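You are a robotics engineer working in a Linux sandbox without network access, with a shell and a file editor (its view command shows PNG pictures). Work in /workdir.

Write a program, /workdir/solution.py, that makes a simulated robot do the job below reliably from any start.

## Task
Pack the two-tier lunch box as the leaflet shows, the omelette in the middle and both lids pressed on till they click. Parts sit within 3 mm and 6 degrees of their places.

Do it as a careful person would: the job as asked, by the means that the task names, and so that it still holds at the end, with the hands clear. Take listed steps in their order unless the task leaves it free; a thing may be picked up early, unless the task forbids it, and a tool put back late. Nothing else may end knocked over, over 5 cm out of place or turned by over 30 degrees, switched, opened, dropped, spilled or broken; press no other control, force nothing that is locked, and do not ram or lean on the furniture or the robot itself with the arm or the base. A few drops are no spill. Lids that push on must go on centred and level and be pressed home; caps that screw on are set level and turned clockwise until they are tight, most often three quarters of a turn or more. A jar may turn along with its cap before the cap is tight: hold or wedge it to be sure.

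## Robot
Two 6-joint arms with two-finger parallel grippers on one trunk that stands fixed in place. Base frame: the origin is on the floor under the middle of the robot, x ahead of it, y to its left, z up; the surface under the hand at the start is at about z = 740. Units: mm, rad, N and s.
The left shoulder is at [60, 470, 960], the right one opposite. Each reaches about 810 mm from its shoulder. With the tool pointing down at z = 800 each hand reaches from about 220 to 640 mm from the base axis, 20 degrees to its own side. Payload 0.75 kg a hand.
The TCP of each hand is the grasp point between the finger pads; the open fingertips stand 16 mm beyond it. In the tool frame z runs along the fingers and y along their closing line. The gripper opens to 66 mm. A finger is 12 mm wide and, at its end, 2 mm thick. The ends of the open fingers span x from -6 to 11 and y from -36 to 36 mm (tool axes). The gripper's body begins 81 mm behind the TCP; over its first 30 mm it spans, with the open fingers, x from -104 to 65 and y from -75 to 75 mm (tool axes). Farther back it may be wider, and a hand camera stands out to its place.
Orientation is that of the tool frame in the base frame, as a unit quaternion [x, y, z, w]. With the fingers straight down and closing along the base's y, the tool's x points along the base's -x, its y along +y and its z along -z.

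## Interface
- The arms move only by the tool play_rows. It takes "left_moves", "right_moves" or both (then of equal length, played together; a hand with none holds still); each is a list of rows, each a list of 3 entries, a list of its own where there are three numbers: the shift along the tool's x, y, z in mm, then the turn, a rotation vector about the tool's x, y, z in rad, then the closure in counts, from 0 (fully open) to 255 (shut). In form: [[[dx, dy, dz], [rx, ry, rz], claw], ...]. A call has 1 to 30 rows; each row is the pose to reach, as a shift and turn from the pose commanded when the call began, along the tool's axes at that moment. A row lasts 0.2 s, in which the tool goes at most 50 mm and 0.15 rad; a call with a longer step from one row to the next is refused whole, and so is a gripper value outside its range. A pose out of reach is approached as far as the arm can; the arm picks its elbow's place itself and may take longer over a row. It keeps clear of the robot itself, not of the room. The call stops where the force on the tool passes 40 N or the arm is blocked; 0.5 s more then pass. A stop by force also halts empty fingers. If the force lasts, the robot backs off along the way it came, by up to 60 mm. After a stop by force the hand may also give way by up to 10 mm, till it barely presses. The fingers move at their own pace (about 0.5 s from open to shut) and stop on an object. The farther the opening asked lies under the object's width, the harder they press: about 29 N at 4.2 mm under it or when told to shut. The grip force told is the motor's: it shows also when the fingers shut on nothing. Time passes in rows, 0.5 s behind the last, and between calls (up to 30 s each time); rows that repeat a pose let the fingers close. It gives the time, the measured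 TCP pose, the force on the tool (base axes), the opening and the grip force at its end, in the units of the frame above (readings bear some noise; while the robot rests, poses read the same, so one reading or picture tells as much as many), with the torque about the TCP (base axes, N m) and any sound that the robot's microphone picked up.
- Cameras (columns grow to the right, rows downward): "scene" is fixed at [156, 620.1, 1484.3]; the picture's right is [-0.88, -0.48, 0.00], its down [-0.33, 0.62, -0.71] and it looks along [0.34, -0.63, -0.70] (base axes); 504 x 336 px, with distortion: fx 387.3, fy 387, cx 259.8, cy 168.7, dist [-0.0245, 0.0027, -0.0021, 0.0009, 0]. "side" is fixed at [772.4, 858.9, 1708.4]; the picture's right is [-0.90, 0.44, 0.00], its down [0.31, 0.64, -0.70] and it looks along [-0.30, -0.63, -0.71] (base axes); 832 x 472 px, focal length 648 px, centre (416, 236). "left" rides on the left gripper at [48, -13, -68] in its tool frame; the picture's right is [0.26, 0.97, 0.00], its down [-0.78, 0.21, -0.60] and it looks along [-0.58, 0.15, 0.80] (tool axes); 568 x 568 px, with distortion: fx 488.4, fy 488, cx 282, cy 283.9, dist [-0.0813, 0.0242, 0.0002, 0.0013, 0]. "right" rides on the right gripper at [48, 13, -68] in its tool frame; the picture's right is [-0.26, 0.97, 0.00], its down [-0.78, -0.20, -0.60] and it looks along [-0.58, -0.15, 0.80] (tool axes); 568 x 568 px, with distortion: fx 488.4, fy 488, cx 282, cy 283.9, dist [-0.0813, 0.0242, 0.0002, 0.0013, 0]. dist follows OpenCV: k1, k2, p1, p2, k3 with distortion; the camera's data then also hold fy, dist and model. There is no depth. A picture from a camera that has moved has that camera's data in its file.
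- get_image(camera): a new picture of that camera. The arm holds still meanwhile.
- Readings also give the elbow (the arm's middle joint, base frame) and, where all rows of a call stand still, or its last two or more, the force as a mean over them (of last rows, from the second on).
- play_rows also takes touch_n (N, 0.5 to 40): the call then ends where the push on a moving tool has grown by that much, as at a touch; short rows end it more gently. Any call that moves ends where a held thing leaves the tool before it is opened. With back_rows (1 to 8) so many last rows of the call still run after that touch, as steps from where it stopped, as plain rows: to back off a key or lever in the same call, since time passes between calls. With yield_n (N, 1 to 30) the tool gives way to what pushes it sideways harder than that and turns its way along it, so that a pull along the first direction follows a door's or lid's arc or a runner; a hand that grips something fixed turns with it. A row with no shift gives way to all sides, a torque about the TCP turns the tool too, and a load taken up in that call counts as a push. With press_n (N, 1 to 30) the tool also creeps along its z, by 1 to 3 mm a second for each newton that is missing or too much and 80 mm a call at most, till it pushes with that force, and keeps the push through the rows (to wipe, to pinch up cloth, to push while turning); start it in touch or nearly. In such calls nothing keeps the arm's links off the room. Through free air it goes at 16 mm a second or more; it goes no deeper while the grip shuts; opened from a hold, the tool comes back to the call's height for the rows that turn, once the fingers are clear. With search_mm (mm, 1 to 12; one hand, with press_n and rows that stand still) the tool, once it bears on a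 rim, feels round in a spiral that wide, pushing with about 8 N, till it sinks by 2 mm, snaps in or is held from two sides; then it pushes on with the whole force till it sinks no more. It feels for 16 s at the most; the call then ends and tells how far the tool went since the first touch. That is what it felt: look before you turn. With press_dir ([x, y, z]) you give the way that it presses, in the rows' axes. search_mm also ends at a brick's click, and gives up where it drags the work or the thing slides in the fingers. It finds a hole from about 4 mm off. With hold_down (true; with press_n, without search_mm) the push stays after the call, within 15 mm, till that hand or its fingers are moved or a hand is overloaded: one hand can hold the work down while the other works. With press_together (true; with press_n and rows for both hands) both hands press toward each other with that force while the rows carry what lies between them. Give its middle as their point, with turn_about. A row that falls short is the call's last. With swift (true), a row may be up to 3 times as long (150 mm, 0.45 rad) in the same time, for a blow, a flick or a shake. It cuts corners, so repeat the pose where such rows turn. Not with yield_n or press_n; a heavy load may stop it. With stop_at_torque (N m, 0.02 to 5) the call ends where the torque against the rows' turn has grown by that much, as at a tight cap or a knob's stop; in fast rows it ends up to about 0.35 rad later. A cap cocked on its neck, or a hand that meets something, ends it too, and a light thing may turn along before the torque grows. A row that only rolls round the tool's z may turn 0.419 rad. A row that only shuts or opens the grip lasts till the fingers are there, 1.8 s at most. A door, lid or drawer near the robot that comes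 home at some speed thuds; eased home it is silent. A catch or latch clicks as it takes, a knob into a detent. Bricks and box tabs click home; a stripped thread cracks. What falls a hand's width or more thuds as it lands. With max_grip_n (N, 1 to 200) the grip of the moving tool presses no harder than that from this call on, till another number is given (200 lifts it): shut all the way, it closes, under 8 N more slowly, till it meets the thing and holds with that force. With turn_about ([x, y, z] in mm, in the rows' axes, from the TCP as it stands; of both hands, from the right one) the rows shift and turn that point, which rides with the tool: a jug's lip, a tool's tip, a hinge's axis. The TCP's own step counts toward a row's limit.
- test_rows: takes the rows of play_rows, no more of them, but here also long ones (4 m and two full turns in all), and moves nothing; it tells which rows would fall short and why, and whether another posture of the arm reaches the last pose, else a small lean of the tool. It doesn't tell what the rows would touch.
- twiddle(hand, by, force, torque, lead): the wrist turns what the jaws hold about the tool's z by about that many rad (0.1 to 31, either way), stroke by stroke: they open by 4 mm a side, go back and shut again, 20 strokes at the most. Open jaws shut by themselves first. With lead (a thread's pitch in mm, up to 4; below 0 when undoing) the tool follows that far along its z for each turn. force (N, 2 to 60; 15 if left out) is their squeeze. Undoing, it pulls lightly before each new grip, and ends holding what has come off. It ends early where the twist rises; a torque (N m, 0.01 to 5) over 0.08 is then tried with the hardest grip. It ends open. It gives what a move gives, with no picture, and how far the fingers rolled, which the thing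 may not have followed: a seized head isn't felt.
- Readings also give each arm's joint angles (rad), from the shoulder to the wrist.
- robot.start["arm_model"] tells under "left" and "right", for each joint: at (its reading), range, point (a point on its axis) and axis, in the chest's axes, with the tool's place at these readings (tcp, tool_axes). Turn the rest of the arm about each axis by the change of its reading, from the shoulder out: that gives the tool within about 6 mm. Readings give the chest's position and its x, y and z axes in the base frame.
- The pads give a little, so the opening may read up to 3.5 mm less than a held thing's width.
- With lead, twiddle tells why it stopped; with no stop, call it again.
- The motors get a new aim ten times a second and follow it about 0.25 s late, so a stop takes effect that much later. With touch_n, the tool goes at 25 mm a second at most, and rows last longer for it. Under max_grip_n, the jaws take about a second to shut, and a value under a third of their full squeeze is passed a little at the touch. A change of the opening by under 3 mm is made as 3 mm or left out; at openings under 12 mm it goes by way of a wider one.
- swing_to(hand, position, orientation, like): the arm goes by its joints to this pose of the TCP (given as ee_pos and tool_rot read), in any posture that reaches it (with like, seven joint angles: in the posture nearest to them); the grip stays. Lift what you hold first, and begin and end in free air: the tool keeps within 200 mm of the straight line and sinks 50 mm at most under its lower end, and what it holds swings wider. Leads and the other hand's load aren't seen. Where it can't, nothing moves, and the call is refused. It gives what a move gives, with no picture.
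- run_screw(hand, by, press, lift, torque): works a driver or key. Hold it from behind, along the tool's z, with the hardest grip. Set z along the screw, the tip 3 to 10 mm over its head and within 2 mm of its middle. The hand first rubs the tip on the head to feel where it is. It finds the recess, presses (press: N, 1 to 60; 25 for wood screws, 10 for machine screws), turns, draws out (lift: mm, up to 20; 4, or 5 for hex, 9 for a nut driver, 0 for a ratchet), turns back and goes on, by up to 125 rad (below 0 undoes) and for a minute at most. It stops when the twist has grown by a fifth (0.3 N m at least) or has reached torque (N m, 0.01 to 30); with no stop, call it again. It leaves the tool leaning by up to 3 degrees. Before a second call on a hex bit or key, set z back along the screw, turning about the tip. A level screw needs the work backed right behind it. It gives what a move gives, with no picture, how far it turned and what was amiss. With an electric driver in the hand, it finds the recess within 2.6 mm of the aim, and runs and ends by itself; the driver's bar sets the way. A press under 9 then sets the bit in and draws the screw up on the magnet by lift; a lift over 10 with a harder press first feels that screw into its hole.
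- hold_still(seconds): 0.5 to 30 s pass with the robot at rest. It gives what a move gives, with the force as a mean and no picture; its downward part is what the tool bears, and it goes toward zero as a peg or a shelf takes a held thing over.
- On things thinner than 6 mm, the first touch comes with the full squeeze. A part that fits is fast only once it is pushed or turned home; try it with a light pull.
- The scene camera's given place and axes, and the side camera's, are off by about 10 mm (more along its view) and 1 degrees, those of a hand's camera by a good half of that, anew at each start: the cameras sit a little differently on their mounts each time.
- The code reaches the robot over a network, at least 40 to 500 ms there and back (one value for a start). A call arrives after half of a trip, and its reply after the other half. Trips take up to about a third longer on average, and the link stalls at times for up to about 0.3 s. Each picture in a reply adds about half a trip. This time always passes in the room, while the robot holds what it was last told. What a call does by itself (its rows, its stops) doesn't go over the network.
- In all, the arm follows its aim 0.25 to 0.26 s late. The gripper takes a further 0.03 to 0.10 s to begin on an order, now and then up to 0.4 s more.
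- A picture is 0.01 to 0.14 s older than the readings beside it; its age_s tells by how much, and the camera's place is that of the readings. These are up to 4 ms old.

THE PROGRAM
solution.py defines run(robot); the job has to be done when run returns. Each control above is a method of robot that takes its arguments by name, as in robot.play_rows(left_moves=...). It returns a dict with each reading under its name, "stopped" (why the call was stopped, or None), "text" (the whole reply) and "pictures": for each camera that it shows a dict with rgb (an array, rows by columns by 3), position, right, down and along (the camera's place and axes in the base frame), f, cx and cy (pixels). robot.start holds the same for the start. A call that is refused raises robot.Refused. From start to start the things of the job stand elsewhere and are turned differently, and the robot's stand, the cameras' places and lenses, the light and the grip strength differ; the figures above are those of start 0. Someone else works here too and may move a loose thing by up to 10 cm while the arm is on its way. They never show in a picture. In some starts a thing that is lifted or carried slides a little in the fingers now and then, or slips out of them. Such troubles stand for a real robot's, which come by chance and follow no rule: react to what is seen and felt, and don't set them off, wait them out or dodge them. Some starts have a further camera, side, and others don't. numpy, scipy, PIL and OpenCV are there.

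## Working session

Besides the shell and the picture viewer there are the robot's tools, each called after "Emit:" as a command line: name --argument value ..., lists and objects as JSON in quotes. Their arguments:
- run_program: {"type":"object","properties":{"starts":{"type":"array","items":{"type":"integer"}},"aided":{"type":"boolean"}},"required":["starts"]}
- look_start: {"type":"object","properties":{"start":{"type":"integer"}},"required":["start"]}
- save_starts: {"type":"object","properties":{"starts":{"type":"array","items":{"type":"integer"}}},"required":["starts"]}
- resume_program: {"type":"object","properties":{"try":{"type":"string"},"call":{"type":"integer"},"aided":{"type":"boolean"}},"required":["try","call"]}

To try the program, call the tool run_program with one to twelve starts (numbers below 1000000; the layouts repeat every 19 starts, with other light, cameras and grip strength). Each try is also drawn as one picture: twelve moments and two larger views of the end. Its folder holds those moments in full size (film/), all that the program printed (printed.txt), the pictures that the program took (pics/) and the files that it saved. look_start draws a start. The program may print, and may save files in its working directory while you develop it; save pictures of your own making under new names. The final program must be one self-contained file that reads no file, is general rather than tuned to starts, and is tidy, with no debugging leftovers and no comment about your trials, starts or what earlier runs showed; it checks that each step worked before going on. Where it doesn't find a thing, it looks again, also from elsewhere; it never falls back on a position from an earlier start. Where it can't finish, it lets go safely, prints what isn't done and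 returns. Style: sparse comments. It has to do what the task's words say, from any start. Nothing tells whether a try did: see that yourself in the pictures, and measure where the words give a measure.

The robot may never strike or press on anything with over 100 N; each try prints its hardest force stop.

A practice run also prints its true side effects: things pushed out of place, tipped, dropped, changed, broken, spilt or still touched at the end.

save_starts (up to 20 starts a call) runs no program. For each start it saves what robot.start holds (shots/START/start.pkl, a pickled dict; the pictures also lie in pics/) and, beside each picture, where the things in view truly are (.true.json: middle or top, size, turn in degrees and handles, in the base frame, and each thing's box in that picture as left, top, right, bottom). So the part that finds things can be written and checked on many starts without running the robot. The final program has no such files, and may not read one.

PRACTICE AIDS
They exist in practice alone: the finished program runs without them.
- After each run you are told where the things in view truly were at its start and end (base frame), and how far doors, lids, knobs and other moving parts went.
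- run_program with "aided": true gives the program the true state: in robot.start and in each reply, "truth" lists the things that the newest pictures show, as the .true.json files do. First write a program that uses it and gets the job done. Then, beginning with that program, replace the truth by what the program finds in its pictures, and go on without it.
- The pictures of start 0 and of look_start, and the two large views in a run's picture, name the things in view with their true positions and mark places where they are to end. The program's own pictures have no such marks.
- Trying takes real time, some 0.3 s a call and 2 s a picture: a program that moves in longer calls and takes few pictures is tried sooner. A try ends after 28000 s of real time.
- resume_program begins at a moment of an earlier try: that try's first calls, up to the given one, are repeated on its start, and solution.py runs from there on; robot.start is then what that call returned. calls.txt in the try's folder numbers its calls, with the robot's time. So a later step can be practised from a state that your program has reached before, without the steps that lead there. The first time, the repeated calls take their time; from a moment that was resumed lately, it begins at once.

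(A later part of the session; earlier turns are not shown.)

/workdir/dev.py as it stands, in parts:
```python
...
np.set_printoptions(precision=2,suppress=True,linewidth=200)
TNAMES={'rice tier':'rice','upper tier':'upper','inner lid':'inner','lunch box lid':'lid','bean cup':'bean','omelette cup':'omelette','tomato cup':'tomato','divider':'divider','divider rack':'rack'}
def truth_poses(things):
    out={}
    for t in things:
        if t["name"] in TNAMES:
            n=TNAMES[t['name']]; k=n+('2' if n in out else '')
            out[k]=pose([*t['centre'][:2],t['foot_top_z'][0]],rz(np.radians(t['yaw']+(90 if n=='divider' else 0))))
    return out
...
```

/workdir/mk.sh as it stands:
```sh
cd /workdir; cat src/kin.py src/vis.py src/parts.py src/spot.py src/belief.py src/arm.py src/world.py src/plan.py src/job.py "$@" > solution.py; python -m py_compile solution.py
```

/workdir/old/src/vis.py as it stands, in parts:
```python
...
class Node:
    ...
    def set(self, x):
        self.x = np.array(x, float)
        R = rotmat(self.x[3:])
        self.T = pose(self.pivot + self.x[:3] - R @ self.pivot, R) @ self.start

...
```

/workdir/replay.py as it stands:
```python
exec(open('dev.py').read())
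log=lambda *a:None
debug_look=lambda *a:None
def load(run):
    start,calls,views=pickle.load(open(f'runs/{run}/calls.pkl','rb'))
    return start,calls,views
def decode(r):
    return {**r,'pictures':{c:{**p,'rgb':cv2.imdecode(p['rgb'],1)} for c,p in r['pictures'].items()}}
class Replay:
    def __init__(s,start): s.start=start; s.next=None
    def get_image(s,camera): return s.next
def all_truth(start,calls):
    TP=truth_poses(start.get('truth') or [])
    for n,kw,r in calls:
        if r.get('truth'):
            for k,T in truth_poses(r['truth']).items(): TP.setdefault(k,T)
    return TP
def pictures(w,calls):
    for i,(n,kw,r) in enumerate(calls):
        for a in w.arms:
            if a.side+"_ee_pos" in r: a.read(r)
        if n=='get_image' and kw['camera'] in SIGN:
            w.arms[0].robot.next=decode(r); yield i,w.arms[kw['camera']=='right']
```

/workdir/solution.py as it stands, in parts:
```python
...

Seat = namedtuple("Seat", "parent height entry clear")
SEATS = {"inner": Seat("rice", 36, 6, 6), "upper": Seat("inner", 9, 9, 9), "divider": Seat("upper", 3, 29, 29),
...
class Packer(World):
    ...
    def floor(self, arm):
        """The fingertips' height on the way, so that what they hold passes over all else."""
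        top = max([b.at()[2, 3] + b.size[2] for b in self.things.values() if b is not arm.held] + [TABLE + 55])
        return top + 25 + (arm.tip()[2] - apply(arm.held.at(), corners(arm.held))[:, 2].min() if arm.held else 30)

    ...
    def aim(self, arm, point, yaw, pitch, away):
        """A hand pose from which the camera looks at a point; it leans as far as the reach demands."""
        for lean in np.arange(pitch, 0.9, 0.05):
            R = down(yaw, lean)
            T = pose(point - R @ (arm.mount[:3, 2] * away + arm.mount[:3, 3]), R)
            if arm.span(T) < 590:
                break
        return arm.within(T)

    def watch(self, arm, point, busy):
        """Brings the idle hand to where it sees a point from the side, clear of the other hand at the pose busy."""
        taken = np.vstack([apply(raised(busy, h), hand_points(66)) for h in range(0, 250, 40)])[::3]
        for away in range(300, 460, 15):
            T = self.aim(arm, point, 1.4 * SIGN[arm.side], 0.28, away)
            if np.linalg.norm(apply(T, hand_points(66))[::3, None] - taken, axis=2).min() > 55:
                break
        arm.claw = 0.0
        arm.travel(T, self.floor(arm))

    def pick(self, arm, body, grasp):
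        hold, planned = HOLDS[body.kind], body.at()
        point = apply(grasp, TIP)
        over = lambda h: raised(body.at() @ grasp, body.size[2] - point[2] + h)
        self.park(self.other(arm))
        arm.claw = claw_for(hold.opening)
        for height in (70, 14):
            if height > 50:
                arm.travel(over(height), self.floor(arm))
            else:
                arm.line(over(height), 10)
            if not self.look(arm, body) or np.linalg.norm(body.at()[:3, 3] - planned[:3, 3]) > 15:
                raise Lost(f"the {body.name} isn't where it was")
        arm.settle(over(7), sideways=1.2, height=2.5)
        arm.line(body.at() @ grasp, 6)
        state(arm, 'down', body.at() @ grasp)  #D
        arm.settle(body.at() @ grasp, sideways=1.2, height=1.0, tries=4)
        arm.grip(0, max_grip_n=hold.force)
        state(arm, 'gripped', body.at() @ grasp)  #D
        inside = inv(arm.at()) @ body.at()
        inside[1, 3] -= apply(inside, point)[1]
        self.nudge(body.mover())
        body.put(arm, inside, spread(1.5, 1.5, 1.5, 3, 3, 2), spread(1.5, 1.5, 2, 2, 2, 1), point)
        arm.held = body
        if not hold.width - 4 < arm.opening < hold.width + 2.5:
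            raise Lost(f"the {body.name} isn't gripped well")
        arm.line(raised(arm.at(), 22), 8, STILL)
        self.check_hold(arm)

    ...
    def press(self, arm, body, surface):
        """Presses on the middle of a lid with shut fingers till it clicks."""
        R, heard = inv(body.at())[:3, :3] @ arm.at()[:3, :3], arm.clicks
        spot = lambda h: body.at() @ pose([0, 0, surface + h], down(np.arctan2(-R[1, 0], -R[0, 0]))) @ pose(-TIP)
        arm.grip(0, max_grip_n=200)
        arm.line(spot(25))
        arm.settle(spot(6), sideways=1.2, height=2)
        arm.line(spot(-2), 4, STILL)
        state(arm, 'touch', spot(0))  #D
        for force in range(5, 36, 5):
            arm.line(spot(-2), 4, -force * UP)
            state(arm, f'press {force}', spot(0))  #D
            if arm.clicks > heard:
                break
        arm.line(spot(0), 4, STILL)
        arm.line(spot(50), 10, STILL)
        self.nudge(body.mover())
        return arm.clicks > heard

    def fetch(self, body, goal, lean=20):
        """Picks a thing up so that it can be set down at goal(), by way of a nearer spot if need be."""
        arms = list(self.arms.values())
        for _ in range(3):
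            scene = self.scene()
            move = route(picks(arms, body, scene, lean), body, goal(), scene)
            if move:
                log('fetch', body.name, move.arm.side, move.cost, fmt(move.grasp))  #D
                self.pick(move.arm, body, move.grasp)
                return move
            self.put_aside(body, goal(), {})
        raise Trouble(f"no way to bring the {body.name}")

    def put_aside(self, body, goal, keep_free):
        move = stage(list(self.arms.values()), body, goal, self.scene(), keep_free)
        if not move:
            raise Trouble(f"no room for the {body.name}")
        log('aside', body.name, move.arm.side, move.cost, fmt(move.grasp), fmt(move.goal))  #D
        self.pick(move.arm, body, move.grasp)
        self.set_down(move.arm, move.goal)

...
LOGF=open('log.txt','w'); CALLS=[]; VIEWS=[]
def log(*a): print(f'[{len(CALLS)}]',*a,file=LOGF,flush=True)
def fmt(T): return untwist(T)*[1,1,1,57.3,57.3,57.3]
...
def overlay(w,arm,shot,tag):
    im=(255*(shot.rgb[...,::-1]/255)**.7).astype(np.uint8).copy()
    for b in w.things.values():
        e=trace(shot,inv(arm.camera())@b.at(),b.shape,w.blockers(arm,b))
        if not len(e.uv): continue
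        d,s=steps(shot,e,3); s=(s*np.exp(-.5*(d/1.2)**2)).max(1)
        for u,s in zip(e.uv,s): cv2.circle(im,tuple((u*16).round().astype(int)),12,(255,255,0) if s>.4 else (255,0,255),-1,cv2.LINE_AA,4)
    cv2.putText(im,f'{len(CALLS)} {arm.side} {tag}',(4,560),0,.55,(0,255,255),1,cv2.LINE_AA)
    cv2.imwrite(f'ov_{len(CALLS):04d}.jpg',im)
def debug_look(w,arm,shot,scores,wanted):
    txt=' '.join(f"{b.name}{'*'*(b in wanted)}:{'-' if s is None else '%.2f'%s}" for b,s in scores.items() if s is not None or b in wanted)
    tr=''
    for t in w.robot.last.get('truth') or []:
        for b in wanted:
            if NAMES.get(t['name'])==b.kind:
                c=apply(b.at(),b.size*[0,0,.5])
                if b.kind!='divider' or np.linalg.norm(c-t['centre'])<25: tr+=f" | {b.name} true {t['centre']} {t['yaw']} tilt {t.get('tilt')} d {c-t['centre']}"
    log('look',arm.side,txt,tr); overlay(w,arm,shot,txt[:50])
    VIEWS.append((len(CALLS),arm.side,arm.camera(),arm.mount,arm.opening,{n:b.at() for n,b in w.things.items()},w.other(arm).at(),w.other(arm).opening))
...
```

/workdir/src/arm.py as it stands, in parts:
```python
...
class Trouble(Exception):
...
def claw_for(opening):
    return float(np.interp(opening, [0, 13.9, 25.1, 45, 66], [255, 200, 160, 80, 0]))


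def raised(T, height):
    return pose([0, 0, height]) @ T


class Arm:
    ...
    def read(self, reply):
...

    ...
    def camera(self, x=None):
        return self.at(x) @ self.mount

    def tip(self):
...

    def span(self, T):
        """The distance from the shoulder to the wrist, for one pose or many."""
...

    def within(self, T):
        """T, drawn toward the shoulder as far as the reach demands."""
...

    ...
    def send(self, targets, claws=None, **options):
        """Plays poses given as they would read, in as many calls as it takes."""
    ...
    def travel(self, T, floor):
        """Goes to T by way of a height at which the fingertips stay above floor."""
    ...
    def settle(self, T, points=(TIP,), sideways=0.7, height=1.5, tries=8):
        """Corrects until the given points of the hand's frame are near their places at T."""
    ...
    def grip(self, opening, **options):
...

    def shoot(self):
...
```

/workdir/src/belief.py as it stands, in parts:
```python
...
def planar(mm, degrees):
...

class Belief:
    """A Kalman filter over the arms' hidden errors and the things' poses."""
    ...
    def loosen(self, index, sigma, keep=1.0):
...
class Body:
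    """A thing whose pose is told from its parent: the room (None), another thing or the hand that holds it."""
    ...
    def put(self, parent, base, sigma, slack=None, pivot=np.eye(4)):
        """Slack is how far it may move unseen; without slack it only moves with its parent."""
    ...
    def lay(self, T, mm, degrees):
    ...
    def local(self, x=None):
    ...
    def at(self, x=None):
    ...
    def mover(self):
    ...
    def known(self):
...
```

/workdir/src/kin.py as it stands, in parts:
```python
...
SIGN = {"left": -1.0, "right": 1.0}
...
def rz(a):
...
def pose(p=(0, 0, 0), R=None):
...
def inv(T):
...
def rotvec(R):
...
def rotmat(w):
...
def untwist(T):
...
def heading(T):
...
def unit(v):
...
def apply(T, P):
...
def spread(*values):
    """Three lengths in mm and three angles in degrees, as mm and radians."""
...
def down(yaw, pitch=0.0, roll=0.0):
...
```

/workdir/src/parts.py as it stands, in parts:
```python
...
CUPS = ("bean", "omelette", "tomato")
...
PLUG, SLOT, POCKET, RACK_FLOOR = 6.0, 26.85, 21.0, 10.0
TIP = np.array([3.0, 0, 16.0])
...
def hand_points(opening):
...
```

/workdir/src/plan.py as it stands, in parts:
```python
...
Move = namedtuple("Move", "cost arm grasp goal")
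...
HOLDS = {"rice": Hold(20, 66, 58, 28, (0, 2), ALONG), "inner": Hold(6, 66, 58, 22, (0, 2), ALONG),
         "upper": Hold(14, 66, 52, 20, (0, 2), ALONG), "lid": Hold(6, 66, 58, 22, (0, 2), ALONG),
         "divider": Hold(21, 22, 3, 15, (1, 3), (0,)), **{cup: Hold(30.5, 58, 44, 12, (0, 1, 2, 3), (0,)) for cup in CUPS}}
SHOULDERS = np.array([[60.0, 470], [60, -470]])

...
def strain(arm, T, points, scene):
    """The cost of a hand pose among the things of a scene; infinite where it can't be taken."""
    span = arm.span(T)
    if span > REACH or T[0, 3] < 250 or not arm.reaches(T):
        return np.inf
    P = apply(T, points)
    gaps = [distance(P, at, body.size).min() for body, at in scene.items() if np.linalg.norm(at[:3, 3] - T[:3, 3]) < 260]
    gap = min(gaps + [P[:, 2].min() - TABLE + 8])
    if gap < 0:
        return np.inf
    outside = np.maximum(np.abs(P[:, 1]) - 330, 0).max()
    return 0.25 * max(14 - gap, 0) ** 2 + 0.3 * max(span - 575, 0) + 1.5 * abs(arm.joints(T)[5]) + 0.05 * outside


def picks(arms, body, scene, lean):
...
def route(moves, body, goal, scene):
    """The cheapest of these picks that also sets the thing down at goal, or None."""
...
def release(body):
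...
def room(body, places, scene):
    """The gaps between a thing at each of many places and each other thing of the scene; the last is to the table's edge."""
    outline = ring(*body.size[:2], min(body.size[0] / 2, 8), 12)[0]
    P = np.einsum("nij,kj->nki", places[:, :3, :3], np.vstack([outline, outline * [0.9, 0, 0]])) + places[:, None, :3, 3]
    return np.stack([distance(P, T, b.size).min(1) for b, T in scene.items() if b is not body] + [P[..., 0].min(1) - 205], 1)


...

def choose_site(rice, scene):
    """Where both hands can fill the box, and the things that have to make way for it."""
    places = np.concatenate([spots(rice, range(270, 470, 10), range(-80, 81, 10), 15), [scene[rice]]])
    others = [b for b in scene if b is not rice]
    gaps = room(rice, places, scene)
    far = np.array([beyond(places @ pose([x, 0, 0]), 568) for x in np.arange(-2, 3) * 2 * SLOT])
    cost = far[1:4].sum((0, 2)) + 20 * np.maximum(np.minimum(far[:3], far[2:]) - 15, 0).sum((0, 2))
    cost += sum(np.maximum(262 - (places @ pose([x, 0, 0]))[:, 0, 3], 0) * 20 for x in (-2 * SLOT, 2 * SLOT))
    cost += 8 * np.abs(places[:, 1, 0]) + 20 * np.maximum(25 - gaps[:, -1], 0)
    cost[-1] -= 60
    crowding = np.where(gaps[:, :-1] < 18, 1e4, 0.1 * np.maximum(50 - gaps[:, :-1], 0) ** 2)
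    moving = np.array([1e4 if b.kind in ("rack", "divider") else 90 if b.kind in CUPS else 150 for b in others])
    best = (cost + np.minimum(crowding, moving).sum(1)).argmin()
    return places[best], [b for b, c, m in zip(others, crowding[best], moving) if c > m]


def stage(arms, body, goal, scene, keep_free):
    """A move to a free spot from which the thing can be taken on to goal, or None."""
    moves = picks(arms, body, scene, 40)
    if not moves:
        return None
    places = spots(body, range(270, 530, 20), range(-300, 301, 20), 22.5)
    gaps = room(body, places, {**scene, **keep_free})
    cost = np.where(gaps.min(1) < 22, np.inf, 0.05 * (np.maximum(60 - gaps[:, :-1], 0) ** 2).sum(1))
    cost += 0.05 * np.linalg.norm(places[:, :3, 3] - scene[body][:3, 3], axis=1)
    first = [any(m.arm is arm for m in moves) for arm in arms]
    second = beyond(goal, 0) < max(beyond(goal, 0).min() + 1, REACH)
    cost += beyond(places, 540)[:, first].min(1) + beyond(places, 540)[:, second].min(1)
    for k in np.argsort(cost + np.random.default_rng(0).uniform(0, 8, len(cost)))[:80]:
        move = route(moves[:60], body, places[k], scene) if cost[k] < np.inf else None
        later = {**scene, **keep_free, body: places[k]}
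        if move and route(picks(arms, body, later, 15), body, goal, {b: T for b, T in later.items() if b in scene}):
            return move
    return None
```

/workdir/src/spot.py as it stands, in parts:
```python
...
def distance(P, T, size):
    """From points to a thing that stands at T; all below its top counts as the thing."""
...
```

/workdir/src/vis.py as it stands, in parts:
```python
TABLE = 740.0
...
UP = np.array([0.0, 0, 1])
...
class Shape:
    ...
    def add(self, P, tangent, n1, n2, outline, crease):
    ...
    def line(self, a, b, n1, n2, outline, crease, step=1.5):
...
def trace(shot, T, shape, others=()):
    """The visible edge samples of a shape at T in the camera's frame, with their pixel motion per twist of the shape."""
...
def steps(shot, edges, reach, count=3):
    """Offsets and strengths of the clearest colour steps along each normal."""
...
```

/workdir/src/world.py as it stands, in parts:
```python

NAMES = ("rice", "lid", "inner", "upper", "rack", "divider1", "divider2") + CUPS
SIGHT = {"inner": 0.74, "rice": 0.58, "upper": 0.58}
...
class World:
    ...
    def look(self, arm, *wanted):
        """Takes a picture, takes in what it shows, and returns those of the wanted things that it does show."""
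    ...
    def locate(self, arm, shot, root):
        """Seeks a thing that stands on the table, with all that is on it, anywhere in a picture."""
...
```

```bash
cd /workdir && python - <<'EOF'
s=open('src/plan.py').read()
s=s.replace('T[0, 3] < 250 or','T[0, 3] < 215 or')
s=s.replace("outside = np.maximum(np.abs(P[:, 1]) - 330, 0).max()","outside = np.maximum(np.abs(P[:, 1]) - 330, 0).max() + 6 * max(250 - T[0, 3], 0)")
s=s.replace('''    return np.stack([distance(P, T, b.size).min(1) for b, T in scene.items() if b is not body] + [P[..., 0].min(1) - 205], 1)''',
'''    edge = np.minimum(P[..., 0] - 205, 290 - np.abs(P[..., 1])).min(1)
    return np.stack([distance(P, T, b.size).min(1) for b, T in scene.items() if b is not body] + [edge], 1)''')
s=s.replace('def choose_site(rice, scene):','def choose_site(rice, scene, inertia):')
s=s.replace('cost[-1] -= 60','cost[-1] -= inertia')
s=s.replace('''"""Where both hands can fill the box, and the things that have to make way for it."""''','''"""Where both hands can fill the box (None: where it is), and the things that have to make way for it."""''')
s=s.replace('return places[best], [b for','return places[best] if best < len(places) - 1 else None, [b for')
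s=s.replace('range(-300, 301, 20)','range(-240, 241, 20)')
s+='''

def tows(arms, body, scene):
    """Fingertips on top of a thing that is out of reach, and a clear way to draw it near; or None."""
    T, rest, found = scene[body], {b: T for b, T in scene.items() if b is not body}, []
    for arm, swing, pitch in itertools.product(arms, (0, -0.4, 0.4), np.radians(np.arange(15, 56, 5))):
        out = T[:3, 3] - arm.shoulder
        hand = pose(T[:3, 3] + (body.size[2] - 6 * (body.kind != "lid")) * UP, down(np.arctan2(out[1], out[0]) + swing, pitch)) @ pose(-TIP)
        found.append(Move(30 * pitch + 5 * abs(swing) + strain(arm, hand, hand_points(TOW_OPENING), rest), arm, inv(T) @ hand, None))
    move = min(found, key=lambda m: m.cost)
    if move.cost < np.inf:
        inward, gaps = unit((move.arm.shoulder - T[:3, 3]) * [1, 1, 0]), np.minimum(room(body, T[None], scene) - 1, 12)
        for lean, length, angle in itertools.product((27, 40), (60, 90, 120, 150), (0, 0.3, -0.3, 0.6, -0.6, 0.9, -0.9)):
            way = np.array([pose(rz(angle) @ inward * d) @ T for d in np.linspace(10, length, 8)])
            if (room(body, way, scene) > gaps).all() and picks(arms, body, {**scene, body: way[-2]}, lean):
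                return move._replace(goal=way[-1])
    return None
'''
s=s.replace('SHOULDERS = np.array','TOW_OPENING = 28\nSHOULDERS = np.array')
open('src/plan.py','w').write(s)
EOF
cat > src/job.py <<'EOF'


Seat = namedtuple("Seat", "parent height entry clear")
SEATS = {"inner": Seat("rice", 36, 6, 6), "upper": Seat("inner", 10, 8, 8), "divider": Seat("upper", 4, 28, 28),
         "lid": Seat("upper", 25, 7, 24), **{cup: Seat("upper", 4, 28, 41) for cup in CUPS}}
POCKET_SEAT = Seat("rack", RACK_FLOOR, 12, 12)
LID_FACES = {"inner": 10, "lid": 28}
STEPS = (("inner", 0), ("upper", 0), ("divider1", SLOT), ("divider2", -SLOT),
         ("bean", 2 * SLOT), ("omelette", 0), ("tomato", -2 * SLOT), ("lid", 0))
SURVEY = ((380, 270, 0.35), (570, 290, -0.1), (560, 90, 0.6), (360, 60, 0.9))
STILL = np.zeros(3)


def corners(body):
    return np.array([[x, y, 0] for x in (-0.5, 0.5) for y in (-0.5, 0.5)]) * body.size


def misfit(body, T):
    """How far the corners of a thing's foot are from where they would be at T."""
    return apply(inv(T) @ body.at(), corners(body)) - corners(body)


class Packer(World):
    def __init__(self, robot):
        super().__init__(robot)
        self.seated, self.heard = set(), 0

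    def clicks(self):
        return sum(arm.clicks for arm in self.arms)

    def floor(self, arm):
        """The fingertips' height on the way, so that what they hold passes over all else."""
        top = max([T[2, 3] + b.size[2] for b, T in self.scene().items() if b.mover() is not arm.held] + [TABLE + 55])
        return top + 25 + (arm.tip()[2] - apply(arm.held.at(), corners(arm.held))[:, 2].min() if arm.held else 30)

    def park(self, arm):
        T = pose([300, -340 * SIGN[arm.side], 990], down(0.3 * SIGN[arm.side]))
        if np.linalg.norm(arm.at()[:3, 3] - T[:3, 3]) > 40:
            arm.travel(T, self.floor(arm))

    def aim(self, arm, point, yaw, pitch, away):
        """A hand pose from which the camera looks at a point; it leans as far as the reach demands."""
        for lean in np.arange(pitch, 0.9, 0.05):
            R = down(yaw * SIGN[arm.side], lean)
            T = pose(point - R @ (arm.mount[:3, 2] * away + arm.mount[:3, 3]), R)
            if arm.span(T) < 590:
                break
        return arm.within(T)

    def scan(self, arm, point, yaw, away, roots):
        self.park(arm.mate)
        arm.claw = 0.0
        arm.travel(self.aim(arm, np.array([*point[:2], TABLE]), yaw, -0.25, away), TABLE + 160)
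        shot = arm.shoot()
        for root in roots:
            self.locate(arm, shot, root)
        debug_look(self, arm, shot, {}, ())  #D

    def missing(self):
        return [b for b in self.things.values() if b.parent is None and not b.known()]

    def survey(self, turn=0.0, thorough=False):
        for arm, (x, y, yaw) in itertools.product(self.arms, SURVEY):
            roots = [b for b in self.things.values() if b.parent is None] if thorough else self.missing()
            if roots and not arm.held:
                self.scan(arm, [x, -SIGN[arm.side] * y], yaw + turn, 400, roots)

    def find(self):
        """Looks for what is missing: round its last place, then all over the table."""
        for root in self.missing():
            place = root.at()[:3, 3]
            arm = min((a for a in self.arms if not a.held), key=lambda a: np.linalg.norm(a.shoulder - place))
            for yaw, ahead in ((0.5, 40), (1.2, -20), (-0.2, 80)):
                if place[0] > 150 and not root.known():
                    self.scan(arm, place + [ahead, 0, 0], yaw, 360, self.missing())
        self.survey(0.5)
        self.survey(-0.4)
        if self.missing():
            raise Trouble("can't find the " + ", ".join(b.name for b in self.missing()))

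    def lose(self, body):
        body.mover().merit = 0.0
        raise Trouble(f"the {body.name} isn't where it was")

    def watch(self, arm, point, busy):
        """Brings the idle hand to where it sees a point from the side, clear of the other hand at the pose busy."""
        taken = np.vstack([apply(raised(busy, h), hand_points(66)) for h in range(0, 250, 40)])[::3]
        for away in range(300, 460, 15):
            T = self.aim(arm, point, 1.4, 0.28, away)
            if np.linalg.norm(apply(T, hand_points(66))[::3, None] - taken, axis=2).min() > 55:
                break
        arm.claw = 0.0
        arm.travel(T, self.floor(arm))

    def approach(self, arm, body, grasp, opening):
        """Brings the hand to just over a thing, looking at it on the way."""
        planned = body.at()
        over = lambda h: raised(body.at() @ grasp, body.size[2] - apply(grasp, TIP)[2] + h)
        self.park(arm.mate)
        arm.claw = claw_for(opening)
        arm.travel(over(70), self.floor(arm))
        for height, pace in ((14, 10), (7, 6)):
            if not self.look(arm, body):
                self.lose(body)
            if np.abs(misfit(body, planned)).max() > 20:
                raise Trouble(f"the {body.name} has been moved")
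            arm.line(over(height), pace)
        arm.settle(over(7), sideways=1.2, height=2.5)

    def pick(self, arm, body, grasp):
        hold = HOLDS[body.kind]
        self.approach(arm, body, grasp, hold.opening)
        arm.line(body.at() @ grasp, 6)
        state(arm, 'down', body.at() @ grasp)  #D
        if arm.tip()[2] > apply(body.at() @ grasp, TIP)[2] + 7:
            raise Trouble(f"the fingers met something at the {body.name}")
        arm.settle(body.at() @ grasp, sideways=1.2, height=1.0, tries=4)
        arm.grip(0, max_grip_n=hold.force)
        state(arm, 'gripped', body.at() @ grasp)  #D
        if abs(arm.opening - hold.width + 0.5) > min(hold.width / 2, 3):
            arm.grip(hold.opening)
            self.lose(body)
        self.take(arm, body)
        arm.line(raised(arm.at(), 22), 8, STILL)
        self.check_hold(arm)

    def take(self, arm, body):
        """From now on the thing rides with the hand, squared up and centred by the jaws."""
        if body.parent is None or body.parent.kind == "rack":
            body.home = body.parent, body.local()
        inside = pose(-TIP) @ inv(arm.at()) @ body.at()
        across = inside[:3, np.abs(inside[1, :3]).argmax()]
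        inside = pose(TIP, rotmat(np.cross(across * np.sign(across[1]), [0, 1, 0]))) @ inside
        inside[1, 3] = 0
        self.nudge(body.mover())
        body.put(arm, inside, spread(1.2, 0.5, 1.2, 1.2, 2.5, 1), spread(2, 0.3, 3, 0.7, 4, 0.7), inv(inside) @ pose(TIP))
        arm.held, body.merit = body, 1.0
        self.seated.discard(body)

    def nudge(self, body):
        if body.parent is None:
            self.belief.loosen(body.index, planar(1, 0.7))

    def check_hold(self, arm):
        """Whether the hand's camera shows what it holds."""
        body = arm.held
        if arm.opening < 0.3 * HOLDS[body.kind].width:
            raise Trouble(f"the {body.name} has slipped out")
        self.belief.loosen(body.index, body.slack * 0.1)
        seen = self.look(arm, body)
        if not seen:
            self.belief.loosen(body.index, body.slack)
        log('   in hand', fmt(body.local()), apply(inv(body.local()), TIP))  #D
        return bool(seen)

    def let_go(self, arm, parent):
        body, T = arm.held, arm.held.at()
        arm.grip(release(body))
        arm.held = None
        if parent:
            self.nudge(parent.mover())
            body.put(parent, inv(parent.at()) @ T, spread(1, 1, 1.5, 1.5, 1, 1))
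        else:
            body.lay(T, 2, 2)
        arm.line(raised(arm.at(), body.size[2] + T[2, 3] - arm.tip()[2] + 12), 6, STILL)
        arm.line(raised(arm.at(), 60))

    def set_down(self, arm, goal):
        body = arm.held
        hand = lambda h: raised(goal, h) @ inv(body.local())
        arm.travel(hand(25), self.floor(arm))
        self.check_hold(arm) or self.check_hold(arm)
        arm.settle(hand(6), sideways=2, height=2)
        arm.line(hand(-3), 4, STILL)
        log('   down', misfit(body, goal).round(1).tolist())  #D
        if misfit(body, goal)[:, 2].min() > 7:
            raise Trouble(f"something is in the way of the {body.name}")
        self.let_go(arm, None)
        if not self.look(arm, body):
            self.lose(body)

    def inspect(self, arm, parent):
        """Both cameras look at the held thing and at what it goes into."""
        body, own = arm.held, self.check_hold(arm)
        seen = self.look(arm.mate, parent.mover(), body)
        if parent.mover() not in seen:
            self.lose(parent)
        if not own and body not in seen:
            raise Trouble(f"the {body.name} can't be seen in the hand")

    def insert(self, arm, parent, place, seat):
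        """Lowers what the hand holds to a place in its parent's frame, and lets go once it sits there."""
        body, goal = arm.held, lambda: parent.at() @ place
        hand = lambda h: raised(goal(), h) @ inv(body.local())
        self.park(arm.mate)
        arm.travel(hand(seat.clear + 25), self.floor(arm))
        self.watch(arm.mate, apply(goal(), 10 * UP), hand(0))
        for attempt in range(4):
            self.inspect(arm, parent)
            log('   gaps', misfit(body, goal()).round(1).tolist())  #D
            if seat.clear > seat.entry:
                arm.settle(hand(seat.clear + 6), sideways=1.2, height=2.5)
            arm.line(hand(seat.entry + 8), 6)
            self.inspect(arm, parent)
            log('   gaps', misfit(body, goal()).round(1).tolist())  #D
            arm.settle(hand(seat.entry + 3.5), apply(body.local(), corners(body)), 0.7, 1.8)
            for height in np.linspace(seat.entry - 5, -5, int(seat.entry / 10) + 2):
                arm.line(hand(height), 4, STILL)
                state(arm, f'lower {height:.0f} {misfit(body, goal()).round(1).tolist()}', hand(0))  #D
                if misfit(body, goal())[:, 2].mean() > max(height, 0) + 3:
                    break
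            self.nudge(parent.mover())
            self.inspect(arm, parent)
            log('   gaps end', attempt, misfit(body, goal()).round(1).tolist())  #D
            if misfit(body, goal())[:, 2].max() < 3.5:
                self.let_go(arm, parent)
                return self.confirm(body, place)
            arm.line(hand(seat.clear + 20), 8, STILL)
        raise Trouble(f"the {body.name} doesn't go in")

    def confirm(self, body, place):
        """Checks with both cameras that a thing sits in its place."""
        seen = [body in self.look(arm, body, body.mover()) for arm in self.arms]
        gaps = misfit(body, body.parent.at() @ place)
        log('   placed', body.name, seen, fmt(inv(place) @ body.local()))  #D
        if not any(seen) or gaps[:, 2].max() > 3.8 or np.linalg.norm(gaps[:, :2].mean(0)) > 2.8:
            self.seated.discard(body)
            self.belief.loosen(body.index, spread(2, 2, 2, 3, 2, 2))
            raise Trouble(f"the {body.name} doesn't sit right")
        play = spread(0.4, 0.4, 0.4, 0.2, 0.1, 0.2) if body.size[0] > 100 else spread(1.2, 0.8, 0.3, 1, 1, 1.5)
        body.put(body.parent, place, play)

    def press(self, body):
        """Presses on a lid with shut fingers till it clicks."""
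        arm = min(self.arms, key=lambda a: a.tip()[2] + np.linalg.norm(a.tip() - body.at()[:3, 3]))
        place = pose([0, 0, SEATS[body.kind].height], rz(np.pi * np.round(heading(body.local()) / np.pi)))
        yaw = heading(arm.at()) + np.pi
        for x in (0, 45, -45):
            if self.clicks() == self.heard:
                over = lambda h: pose(apply(body.at(), np.array([x, 0, LID_FACES[body.kind] + h])), down(yaw)) @ pose(-TIP)
                arm.travel(over(50), over(50)[2, 3] - TIP[2])
                if not self.look(arm, body):
                    self.lose(body)
                arm.grip(0, max_grip_n=200)
                arm.settle(over(6), sideways=1.2, height=2)
                arm.line(over(-2), 4, STILL)
                for force in range(5, 36, 5):
                    if self.clicks() == self.heard:
                        arm.line(over(-2), 4, -force * UP)
                        state(arm, f'press {force}', over(0))  #D
                arm.line(over(0), 4, STILL)
                arm.line(over(50), 10, STILL)
                arm.grip(66)
                self.nudge(body.mover())
        self.belief.loosen(body.index, spread(0.5, 0.5, 1.5, 1, 0.7, 0.5))
        self.confirm(body, place)
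        if self.clicks() == self.heard:
            raise Trouble(f"the {body.name} doesn't click")

    def tow(self, body):
        """Draws a thing that is out of reach nearer with the fingertips."""
        move = tows(self.arms, body, self.apart(body))
        if not move:
            raise Trouble(f"the {body.name} is out of reach")
        log('tow', body.name, move.arm.side, move.cost, fmt(move.grasp), fmt(body.at()), fmt(move.goal))  #D
        arm, push = move.arm, -5 * UP * (body.kind == "lid")
        self.approach(arm, body, move.grasp, TOW_OPENING)
        arm.line(raised(body.at() @ move.grasp, -2 * push.any()), 4, push)
        state(arm, 'tow', body.at() @ move.grasp)  #D
        arm.line(raised(move.goal @ move.grasp, -2 * push.any()), 6, push)
        state(arm, 'towed', move.goal @ move.grasp)  #D
        arm.line(raised(arm.at(), 30), 6, STILL)
        body.lay(move.goal, 10, 10)
        body.merit = 0.0
        self.find()

    def apart(self, body):
        """The scene without what rides on a thing."""
        return {b: T for b, T in self.scene().items() if b is body or b.mover() is not body}

    def fetch(self, body, goal, lean=20):
        """Picks a thing up so that it can be set down at goal, by way of a nearer spot if need be."""
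        for _ in range(4):
            scene = self.apart(body)
            move = route(picks(self.arms, body, scene, lean), body, goal, scene)
            if move:
                log('fetch', body.name, move.arm.side, move.cost, fmt(move.grasp))  #D
                self.pick(move.arm, body, move.grasp)
                return move
            self.put_aside(body, goal, {})
        raise Trouble(f"no way to bring the {body.name}")

    def put_aside(self, body, goal, keep_free):
        if not picks(self.arms, body, self.apart(body), 40):
            return self.tow(body)
        move = stage(self.arms, body, goal, self.apart(body), keep_free)
        if not move:
            raise Trouble(f"no room for the {body.name}")
        log('aside', body.name, move.arm.side, move.cost, fmt(move.grasp), fmt(move.goal))  #D
        self.pick(move.arm, body, move.grasp)
        self.set_down(move.arm, move.goal)

    def make_room(self):
        """Has the box stand free, where both hands can work on it."""
        rice = self.things["rice"]
        scene = {b: T for b, T in self.scene().items() if b.parent is None}
        site, blockers = choose_site(rice, scene, 400 if self.seated else 60)
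        log('site', site is not None and fmt(site), [b.name for b in blockers])  #D
        for body in blockers:
            spare = rice.at() if site is None else site
            self.put_aside(body, raised(spare, 50), {Body(Belief(), "rice"): spare})
        if site is not None:
            move = self.fetch(rice, site, 40)
            self.set_down(move.arm, move.goal)

    def pack(self, body, x):
        seat = SEATS[body.kind]
        parent = self.things[seat.parent]
        if body not in self.seated:
            self.make_room()
            planned, self.heard = parent.at(), self.clicks()
            move = self.fetch(body, planned @ pose([x, 0, seat.height]))
            self.insert(move.arm, parent, inv(planned) @ move.goal, seat)
            self.seated.add(body)
        if body.kind in LID_FACES:
            self.press(body)

    def recover(self):
        """Gets the hands clear and empty, and finds whatever has gone astray."""
        for arm in self.arms:
            body = arm.held
            arm.send([arm.command] * 3)
            if body and arm.opening < 0.3 * HOLDS[body.kind].width:
                body.lay(body.at(), 10, 10)
                arm.held, body.merit = None, 0.0
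            if arm.tip()[2] < self.floor(arm) - 30:
                arm.line(raised(arm.at(), 45), 8, STILL)
        self.find()
        for arm in self.arms:
            if arm.held:
                parent, place = arm.held.home
                self.park(arm.mate)
                self.insert(arm, parent, place, POCKET_SEAT) if parent else self.set_down(arm, place)

    def persist(self, step, *args):
        for attempt in range(6):
            try:
                if attempt:
                    self.recover()
                step(*args)
                return True
            except Trouble as trouble:
                print(f"Trouble: {trouble}.")
                log('TROUBLE', trouble)  #D
        return False

    def work(self):
        """Packs the box and returns the parts that aren't in it."""
        left = list(STEPS)
        if self.persist(self.survey, 0.0, True) and self.persist(self.find):
            while left and self.persist(self.pack, self.things[left[0][0]], left[0][1]):
                left.pop(0)
        for arm in self.arms:
            self.persist(self.park, arm)
        return [name for name, _ in left]


def run(robot):
    left = Packer(robot).work()
    print("Not packed: " + ", ".join(left) + "." if left else "The lunch box is packed.")
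EOF
cat > src/dbg.py <<'EOF'


import pickle, traceback
TNAMES={'rice tier':'rice','upper tier':'upper','inner lid':'inner','lunch box lid':'lid','bean cup':'bean','omelette cup':'omelette','tomato cup':'tomato','divider':'divider','divider rack':'rack'}
np.set_printoptions(precision=1,suppress=True,linewidth=200)
LOGF=open('log.txt','w'); CALLS=[]; VIEWS=[]; TAP=[]
def log(*a):
    if a[0].strip()!='chi' or float(a[2])>25: print(f'[{len(CALLS)}]',*a,file=LOGF,flush=True)
def fmt(T): return untwist(T)*[1,1,1,57.3,57.3,57.3]
def state(a,tag,T=None):
    log('  ',tag,'z %.1f'%a.tip()[2],'err',None if T is None else np.r_[a.tip()-apply(T,TIP),57.3*rotvec(a.at()[:3,:3]@T[:3,:3].T)],'F',a.force,'open',a.opening)
class Tap:
    def __init__(s,robot): s.robot=robot; s.start=robot.start; s.Refused=robot.Refused; TAP.append(s)
    def __getattr__(s,name):
        def call(**kw):
            r=getattr(s.robot,name)(**kw); s.last=r
            CALLS.append((name,kw,{k:v if k!='pictures' else {c:{**p,'rgb':cv2.imencode('.png',p['rgb'])[1]} for c,p in v.items()} for k,v in r.items()}))
            extra=[l for l in r['text'].split('\n') if not l.startswith(('left','right','chest','clock','truth'))]
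            if name!='get_image' and (extra or r['stopped']): log('   >>',r['stopped'],extra)
            return r
        return call
def overlay(w,arm,shot,tag):
    im=(255*(shot.rgb[...,::-1]/255)**.7).astype(np.uint8).copy(); sc=w.scene()
    for b in sc:
        e=trace(shot,inv(arm.camera())@b.at(),b.shape,w.blockers(arm,b,sc))
        if not len(e.uv): continue
        d,s=steps(shot,e,3); s=(s*np.exp(-.5*(d/1.2)**2)).max(1)
        for u,s in zip(e.uv,s): cv2.circle(im,tuple((u*16).round().astype(int)),12,(255,255,0) if s>.4 else (255,0,255),-1,cv2.LINE_AA,4)
    cv2.putText(im,f'{len(CALLS)} {arm.side} {tag}',(4,560),0,.55,(0,255,255),1,cv2.LINE_AA)
    cv2.imwrite(f'ov_{len(CALLS):04d}.jpg',im)
def debug_look(w,arm,shot,scores,wanted):
    txt=' '.join(f"{b.name}{'*'*(b in wanted)}:{'-' if s is None else '%.2f'%s}" for b,s in scores.items() if s is not None or b in wanted)
    tr=''
    for t in TAP[0].last.get('truth') or []:
        for b in wanted:
            if TNAMES.get(t['name'])==b.kind:
                c=apply(b.at(),b.size*[0,0,.5])
                if b.kind!='divider' or np.linalg.norm(c-t['centre'])<25: tr+=f" | {b.name} true {t['centre']} {t['yaw']} tilt {t.get('tilt')} d {c-t['centre']}"
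    log('look',arm.side,txt,tr); overlay(w,arm,shot,txt[:50])
    VIEWS.append((len(CALLS),arm.side,arm.camera(),arm.mount,arm.opening,{b.name:T for b,T in w.scene().items()},arm.mate.at(),arm.mate.opening))
_run=run
def run(robot):
    try: _run(Tap(robot))
    except Exception: log(traceback.format_exc()); print(traceback.format_exc()[-200:])
    pickle.dump((robot.start,CALLS,VIEWS),open('calls.pkl','wb'))
EOF
cat > t_plan.py <<'EOF'
exec(open('replay.py').read()); exec(open('src/plan.py').read())
def shot_truth(i):
    TP={}
    for c in ('side','scene','left','right'):
        f=f'shots/{i}/pics/000_{c}.true.json'
        if os.path.exists(f):
            for n,T in truth_poses(json.load(open(f))['things']).items(): TP.setdefault(n,T)
    return TP
def desc(m):
    G=m.grasp; return f"{m.arm.side[0]}{np.degrees(np.arccos(-G[2,2])):.0f}/{np.linalg.norm(apply(G,TIP)[:2]):.0f}"
def simulate(w,TP):
    for n,T in TP.items():
        if not n.startswith('div'): w.things[n].lay(T,1,1); w.things[n].merit=1
    t=w.things; scene=w.scene(); arms=w.arms; out=[]
    site,block=choose_site(t['rice'],{b:T for b,T in scene.items() if b.parent is None},60); stay=site is None
    if stay: site=scene[t['rice']]
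    out.append(f'site {site[:2,3].round()} {np.degrees(heading(site)):.0f}')
    def aside(b,goal,keep):
        tow=not picks(arms,b,scene,40)
        m=tows(arms,b,scene) if tow else stage(arms,b,goal,scene,keep)
        out.append(f'[{"TOW " * tow}{b.name[:3]}:{desc(m) if m else "FAIL"}{(m.goal-scene[b])[:2,3].round() if tow and m else ""}]')
        if m: scene[b]=m.goal
        return m
    def bring(b,goal,lean=20):
        for k in range(4):
            m=route(picks(arms,b,scene,lean),b,goal,scene)
            if m: out.append(f'{b.name[:3]}:{desc(m)}'); scene[b]=m.goal; return
            if not aside(b,goal,{}): scene[b]=goal; return
    for b in block: aside(b,raised(site,50),{Body(Belief(),'rice'):site})
    if not stay: bring(t['rice'],site,40)
    for n,p in (('inner',[0,0,36]),('upper',[0,0,46]),('divider1',[SLOT,0,50]),('divider2',[-SLOT,0,50]),('bean',[2*SLOT,0,50]),('omelette',[0,0,50]),('tomato',[-2*SLOT,0,50]),('lid',[0,0,71])):
        bring(t[n],site@pose(p))
    return ' '.join(out)
if __name__=='__main__' and len(sys.argv)==1:
  for i in range(19):
    w=World(Replay(pickle.load(open(f'shots/{i}/start.pkl','rb')))); t0=time.time()
    print(i,simulate(w,shot_truth(i)),'%.1fs'%(time.time()-t0))
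EOF
python t_plan.py; sh mk.sh src/dbg.py
```

```text
0 site [270.   0.] 90 ric:r20/0 inn:l0/0 upp:l0/0 div:l0/0 div:l0/0 bea:r0/0 ome:r0/0 tom:r0/0 lid:r0/0 0.7s
1 site [400.   0.] 75 [inn:l0/0] [tom:r0/0] ric:r0/0 inn:l0/0 upp:l0/0 div:l0/0 div:r0/0 bea:r14/0 ome:r0/0 tom:r0/0 lid:r0/0 1.7s
2 site [320.   0.] 0 ric:r7/0 inn:l20/20 upp:l0/0 div:l0/0 div:l0/0 [bea:r27/0] bea:r0/0 ome:l20/0 tom:r0/0 lid:r0/0 0.8s
3 site [270.   0.] 90 ric:r20/0 inn:l7/0 upp:l0/0 div:l0/0 div:l0/0 bea:r0/0 ome:l0/0 tom:r0/0 lid:r0/0 0.7s
4 site [280.   0.] 105 ric:r14/0 inn:l14/0 upp:l7/0 div:l0/0 div:l0/0 bea:l0/0 ome:r0/0 tom:r0/0 [TOW lid:r30/0[-51. -32.]] lid:r14/20 0.8s
5 site [270.   0.] 90 [tom:r0/0] ric:l14/0 inn:l14/20 upp:l0/0 div:l0/0 div:l0/0 bea:l0/0 ome:l0/0 tom:r0/0 [TOW lid:r30/0[-50. -33.]] [lid:r15/0] lid:r0/0 1.5s
6 site [320.   0.] 0 [ome:r0/0] ric:l27/55 inn:l0/0 upp:l0/0 div:l0/0 div:l0/0 bea:r0/0 ome:r0/0 tom:r20/0 lid:r0/0 0.9s
7 site [320. -10.] 30 ric:l7/0 inn:l0/0 upp:l0/0 div:l0/0 div:l0/0 bea:r0/0 ome:l0/0 tom:r14/0 lid:r0/0 0.6s
8 site [280.   0.] 105 [bea:r0/0] ric:r14/0 inn:l0/0 upp:l0/0 div:l0/0 div:l0/0 bea:r0/0 [ome:l27/0] ome:l0/0 tom:l0/0 lid:r0/0 1.3s
9 site [320.   0.] 0 ric:l20/0 inn:l0/0 upp:l0/0 div:l0/0 div:l0/0 bea:r7/0 ome:r0/0 tom:r0/0 lid:r0/0 0.8s
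10 site [320.  10.] 165 [bea:r0/0] ric:r0/0 [inn:r33/55] inn:r0/0 upp:l0/0 div:l0/0 div:l0/0 bea:r0/0 ome:l0/0 tom:r0/0 lid:r0/0 1.7s
11 site [270.  20.] 90 ric:r0/0 inn:l0/0 upp:l0/0 div:l0/0 div:l0/0 bea:r7/0 [ome:r27/0] ome:r0/0 tom:r0/0 lid:r0/0 0.9s
12 site [320.  20.] 165 ric:l7/0 inn:l0/0 upp:l0/0 div:l0/0 div:l0/0 bea:r0/0 ome:r0/0 tom:r0/0 lid:r7/0 0.8s
13 site [330.  30.] 150 [bea:r7/0] ric:l0/0 inn:l0/0 upp:l0/0 div:l0/0 div:l0/0 bea:r0/0 ome:r0/0 tom:r0/0 lid:r20/20 1.2s
14 site [310. -20.] 45 ric:l0/0 inn:l0/0 upp:l7/0 div:l0/0 div:l0/0 bea:r0/0 ome:l0/0 tom:r0/0 lid:r7/0 0.9s
15 site [320.   0.] 0 ric:l0/0 [TOW inn:l35/0[-50.  33.]] [inn:l14/55] inn:l0/0 upp:l0/0 div:l0/0 div:l0/0 bea:r0/0 ome:r0/0 tom:r0/0 [lid:r27/55] lid:r0/0 1.6s
16 site [320.  30.] 0 ric:r27/0 inn:l0/0 upp:l0/0 div:l0/0 div:l0/0 bea:l0/0 ome:r0/0 tom:r0/0 lid:r0/0 0.8s
17 site [320.  50.] 165 ric:l20/0 inn:l0/0 upp:l0/0 div:l0/0 div:l0/0 bea:l0/0 ome:r0/0 tom:r7/0 lid:r0/0 0.7s
18 site [320.   0.] 0 [bea:l7/0] [tom:l0/0] ric:r7/0 inn:l0/0 upp:l0/0 div:l0/0 div:l0/0 bea:l0/0 ome:r0/0 tom:l0/0 lid:r0/0 1.7s
```

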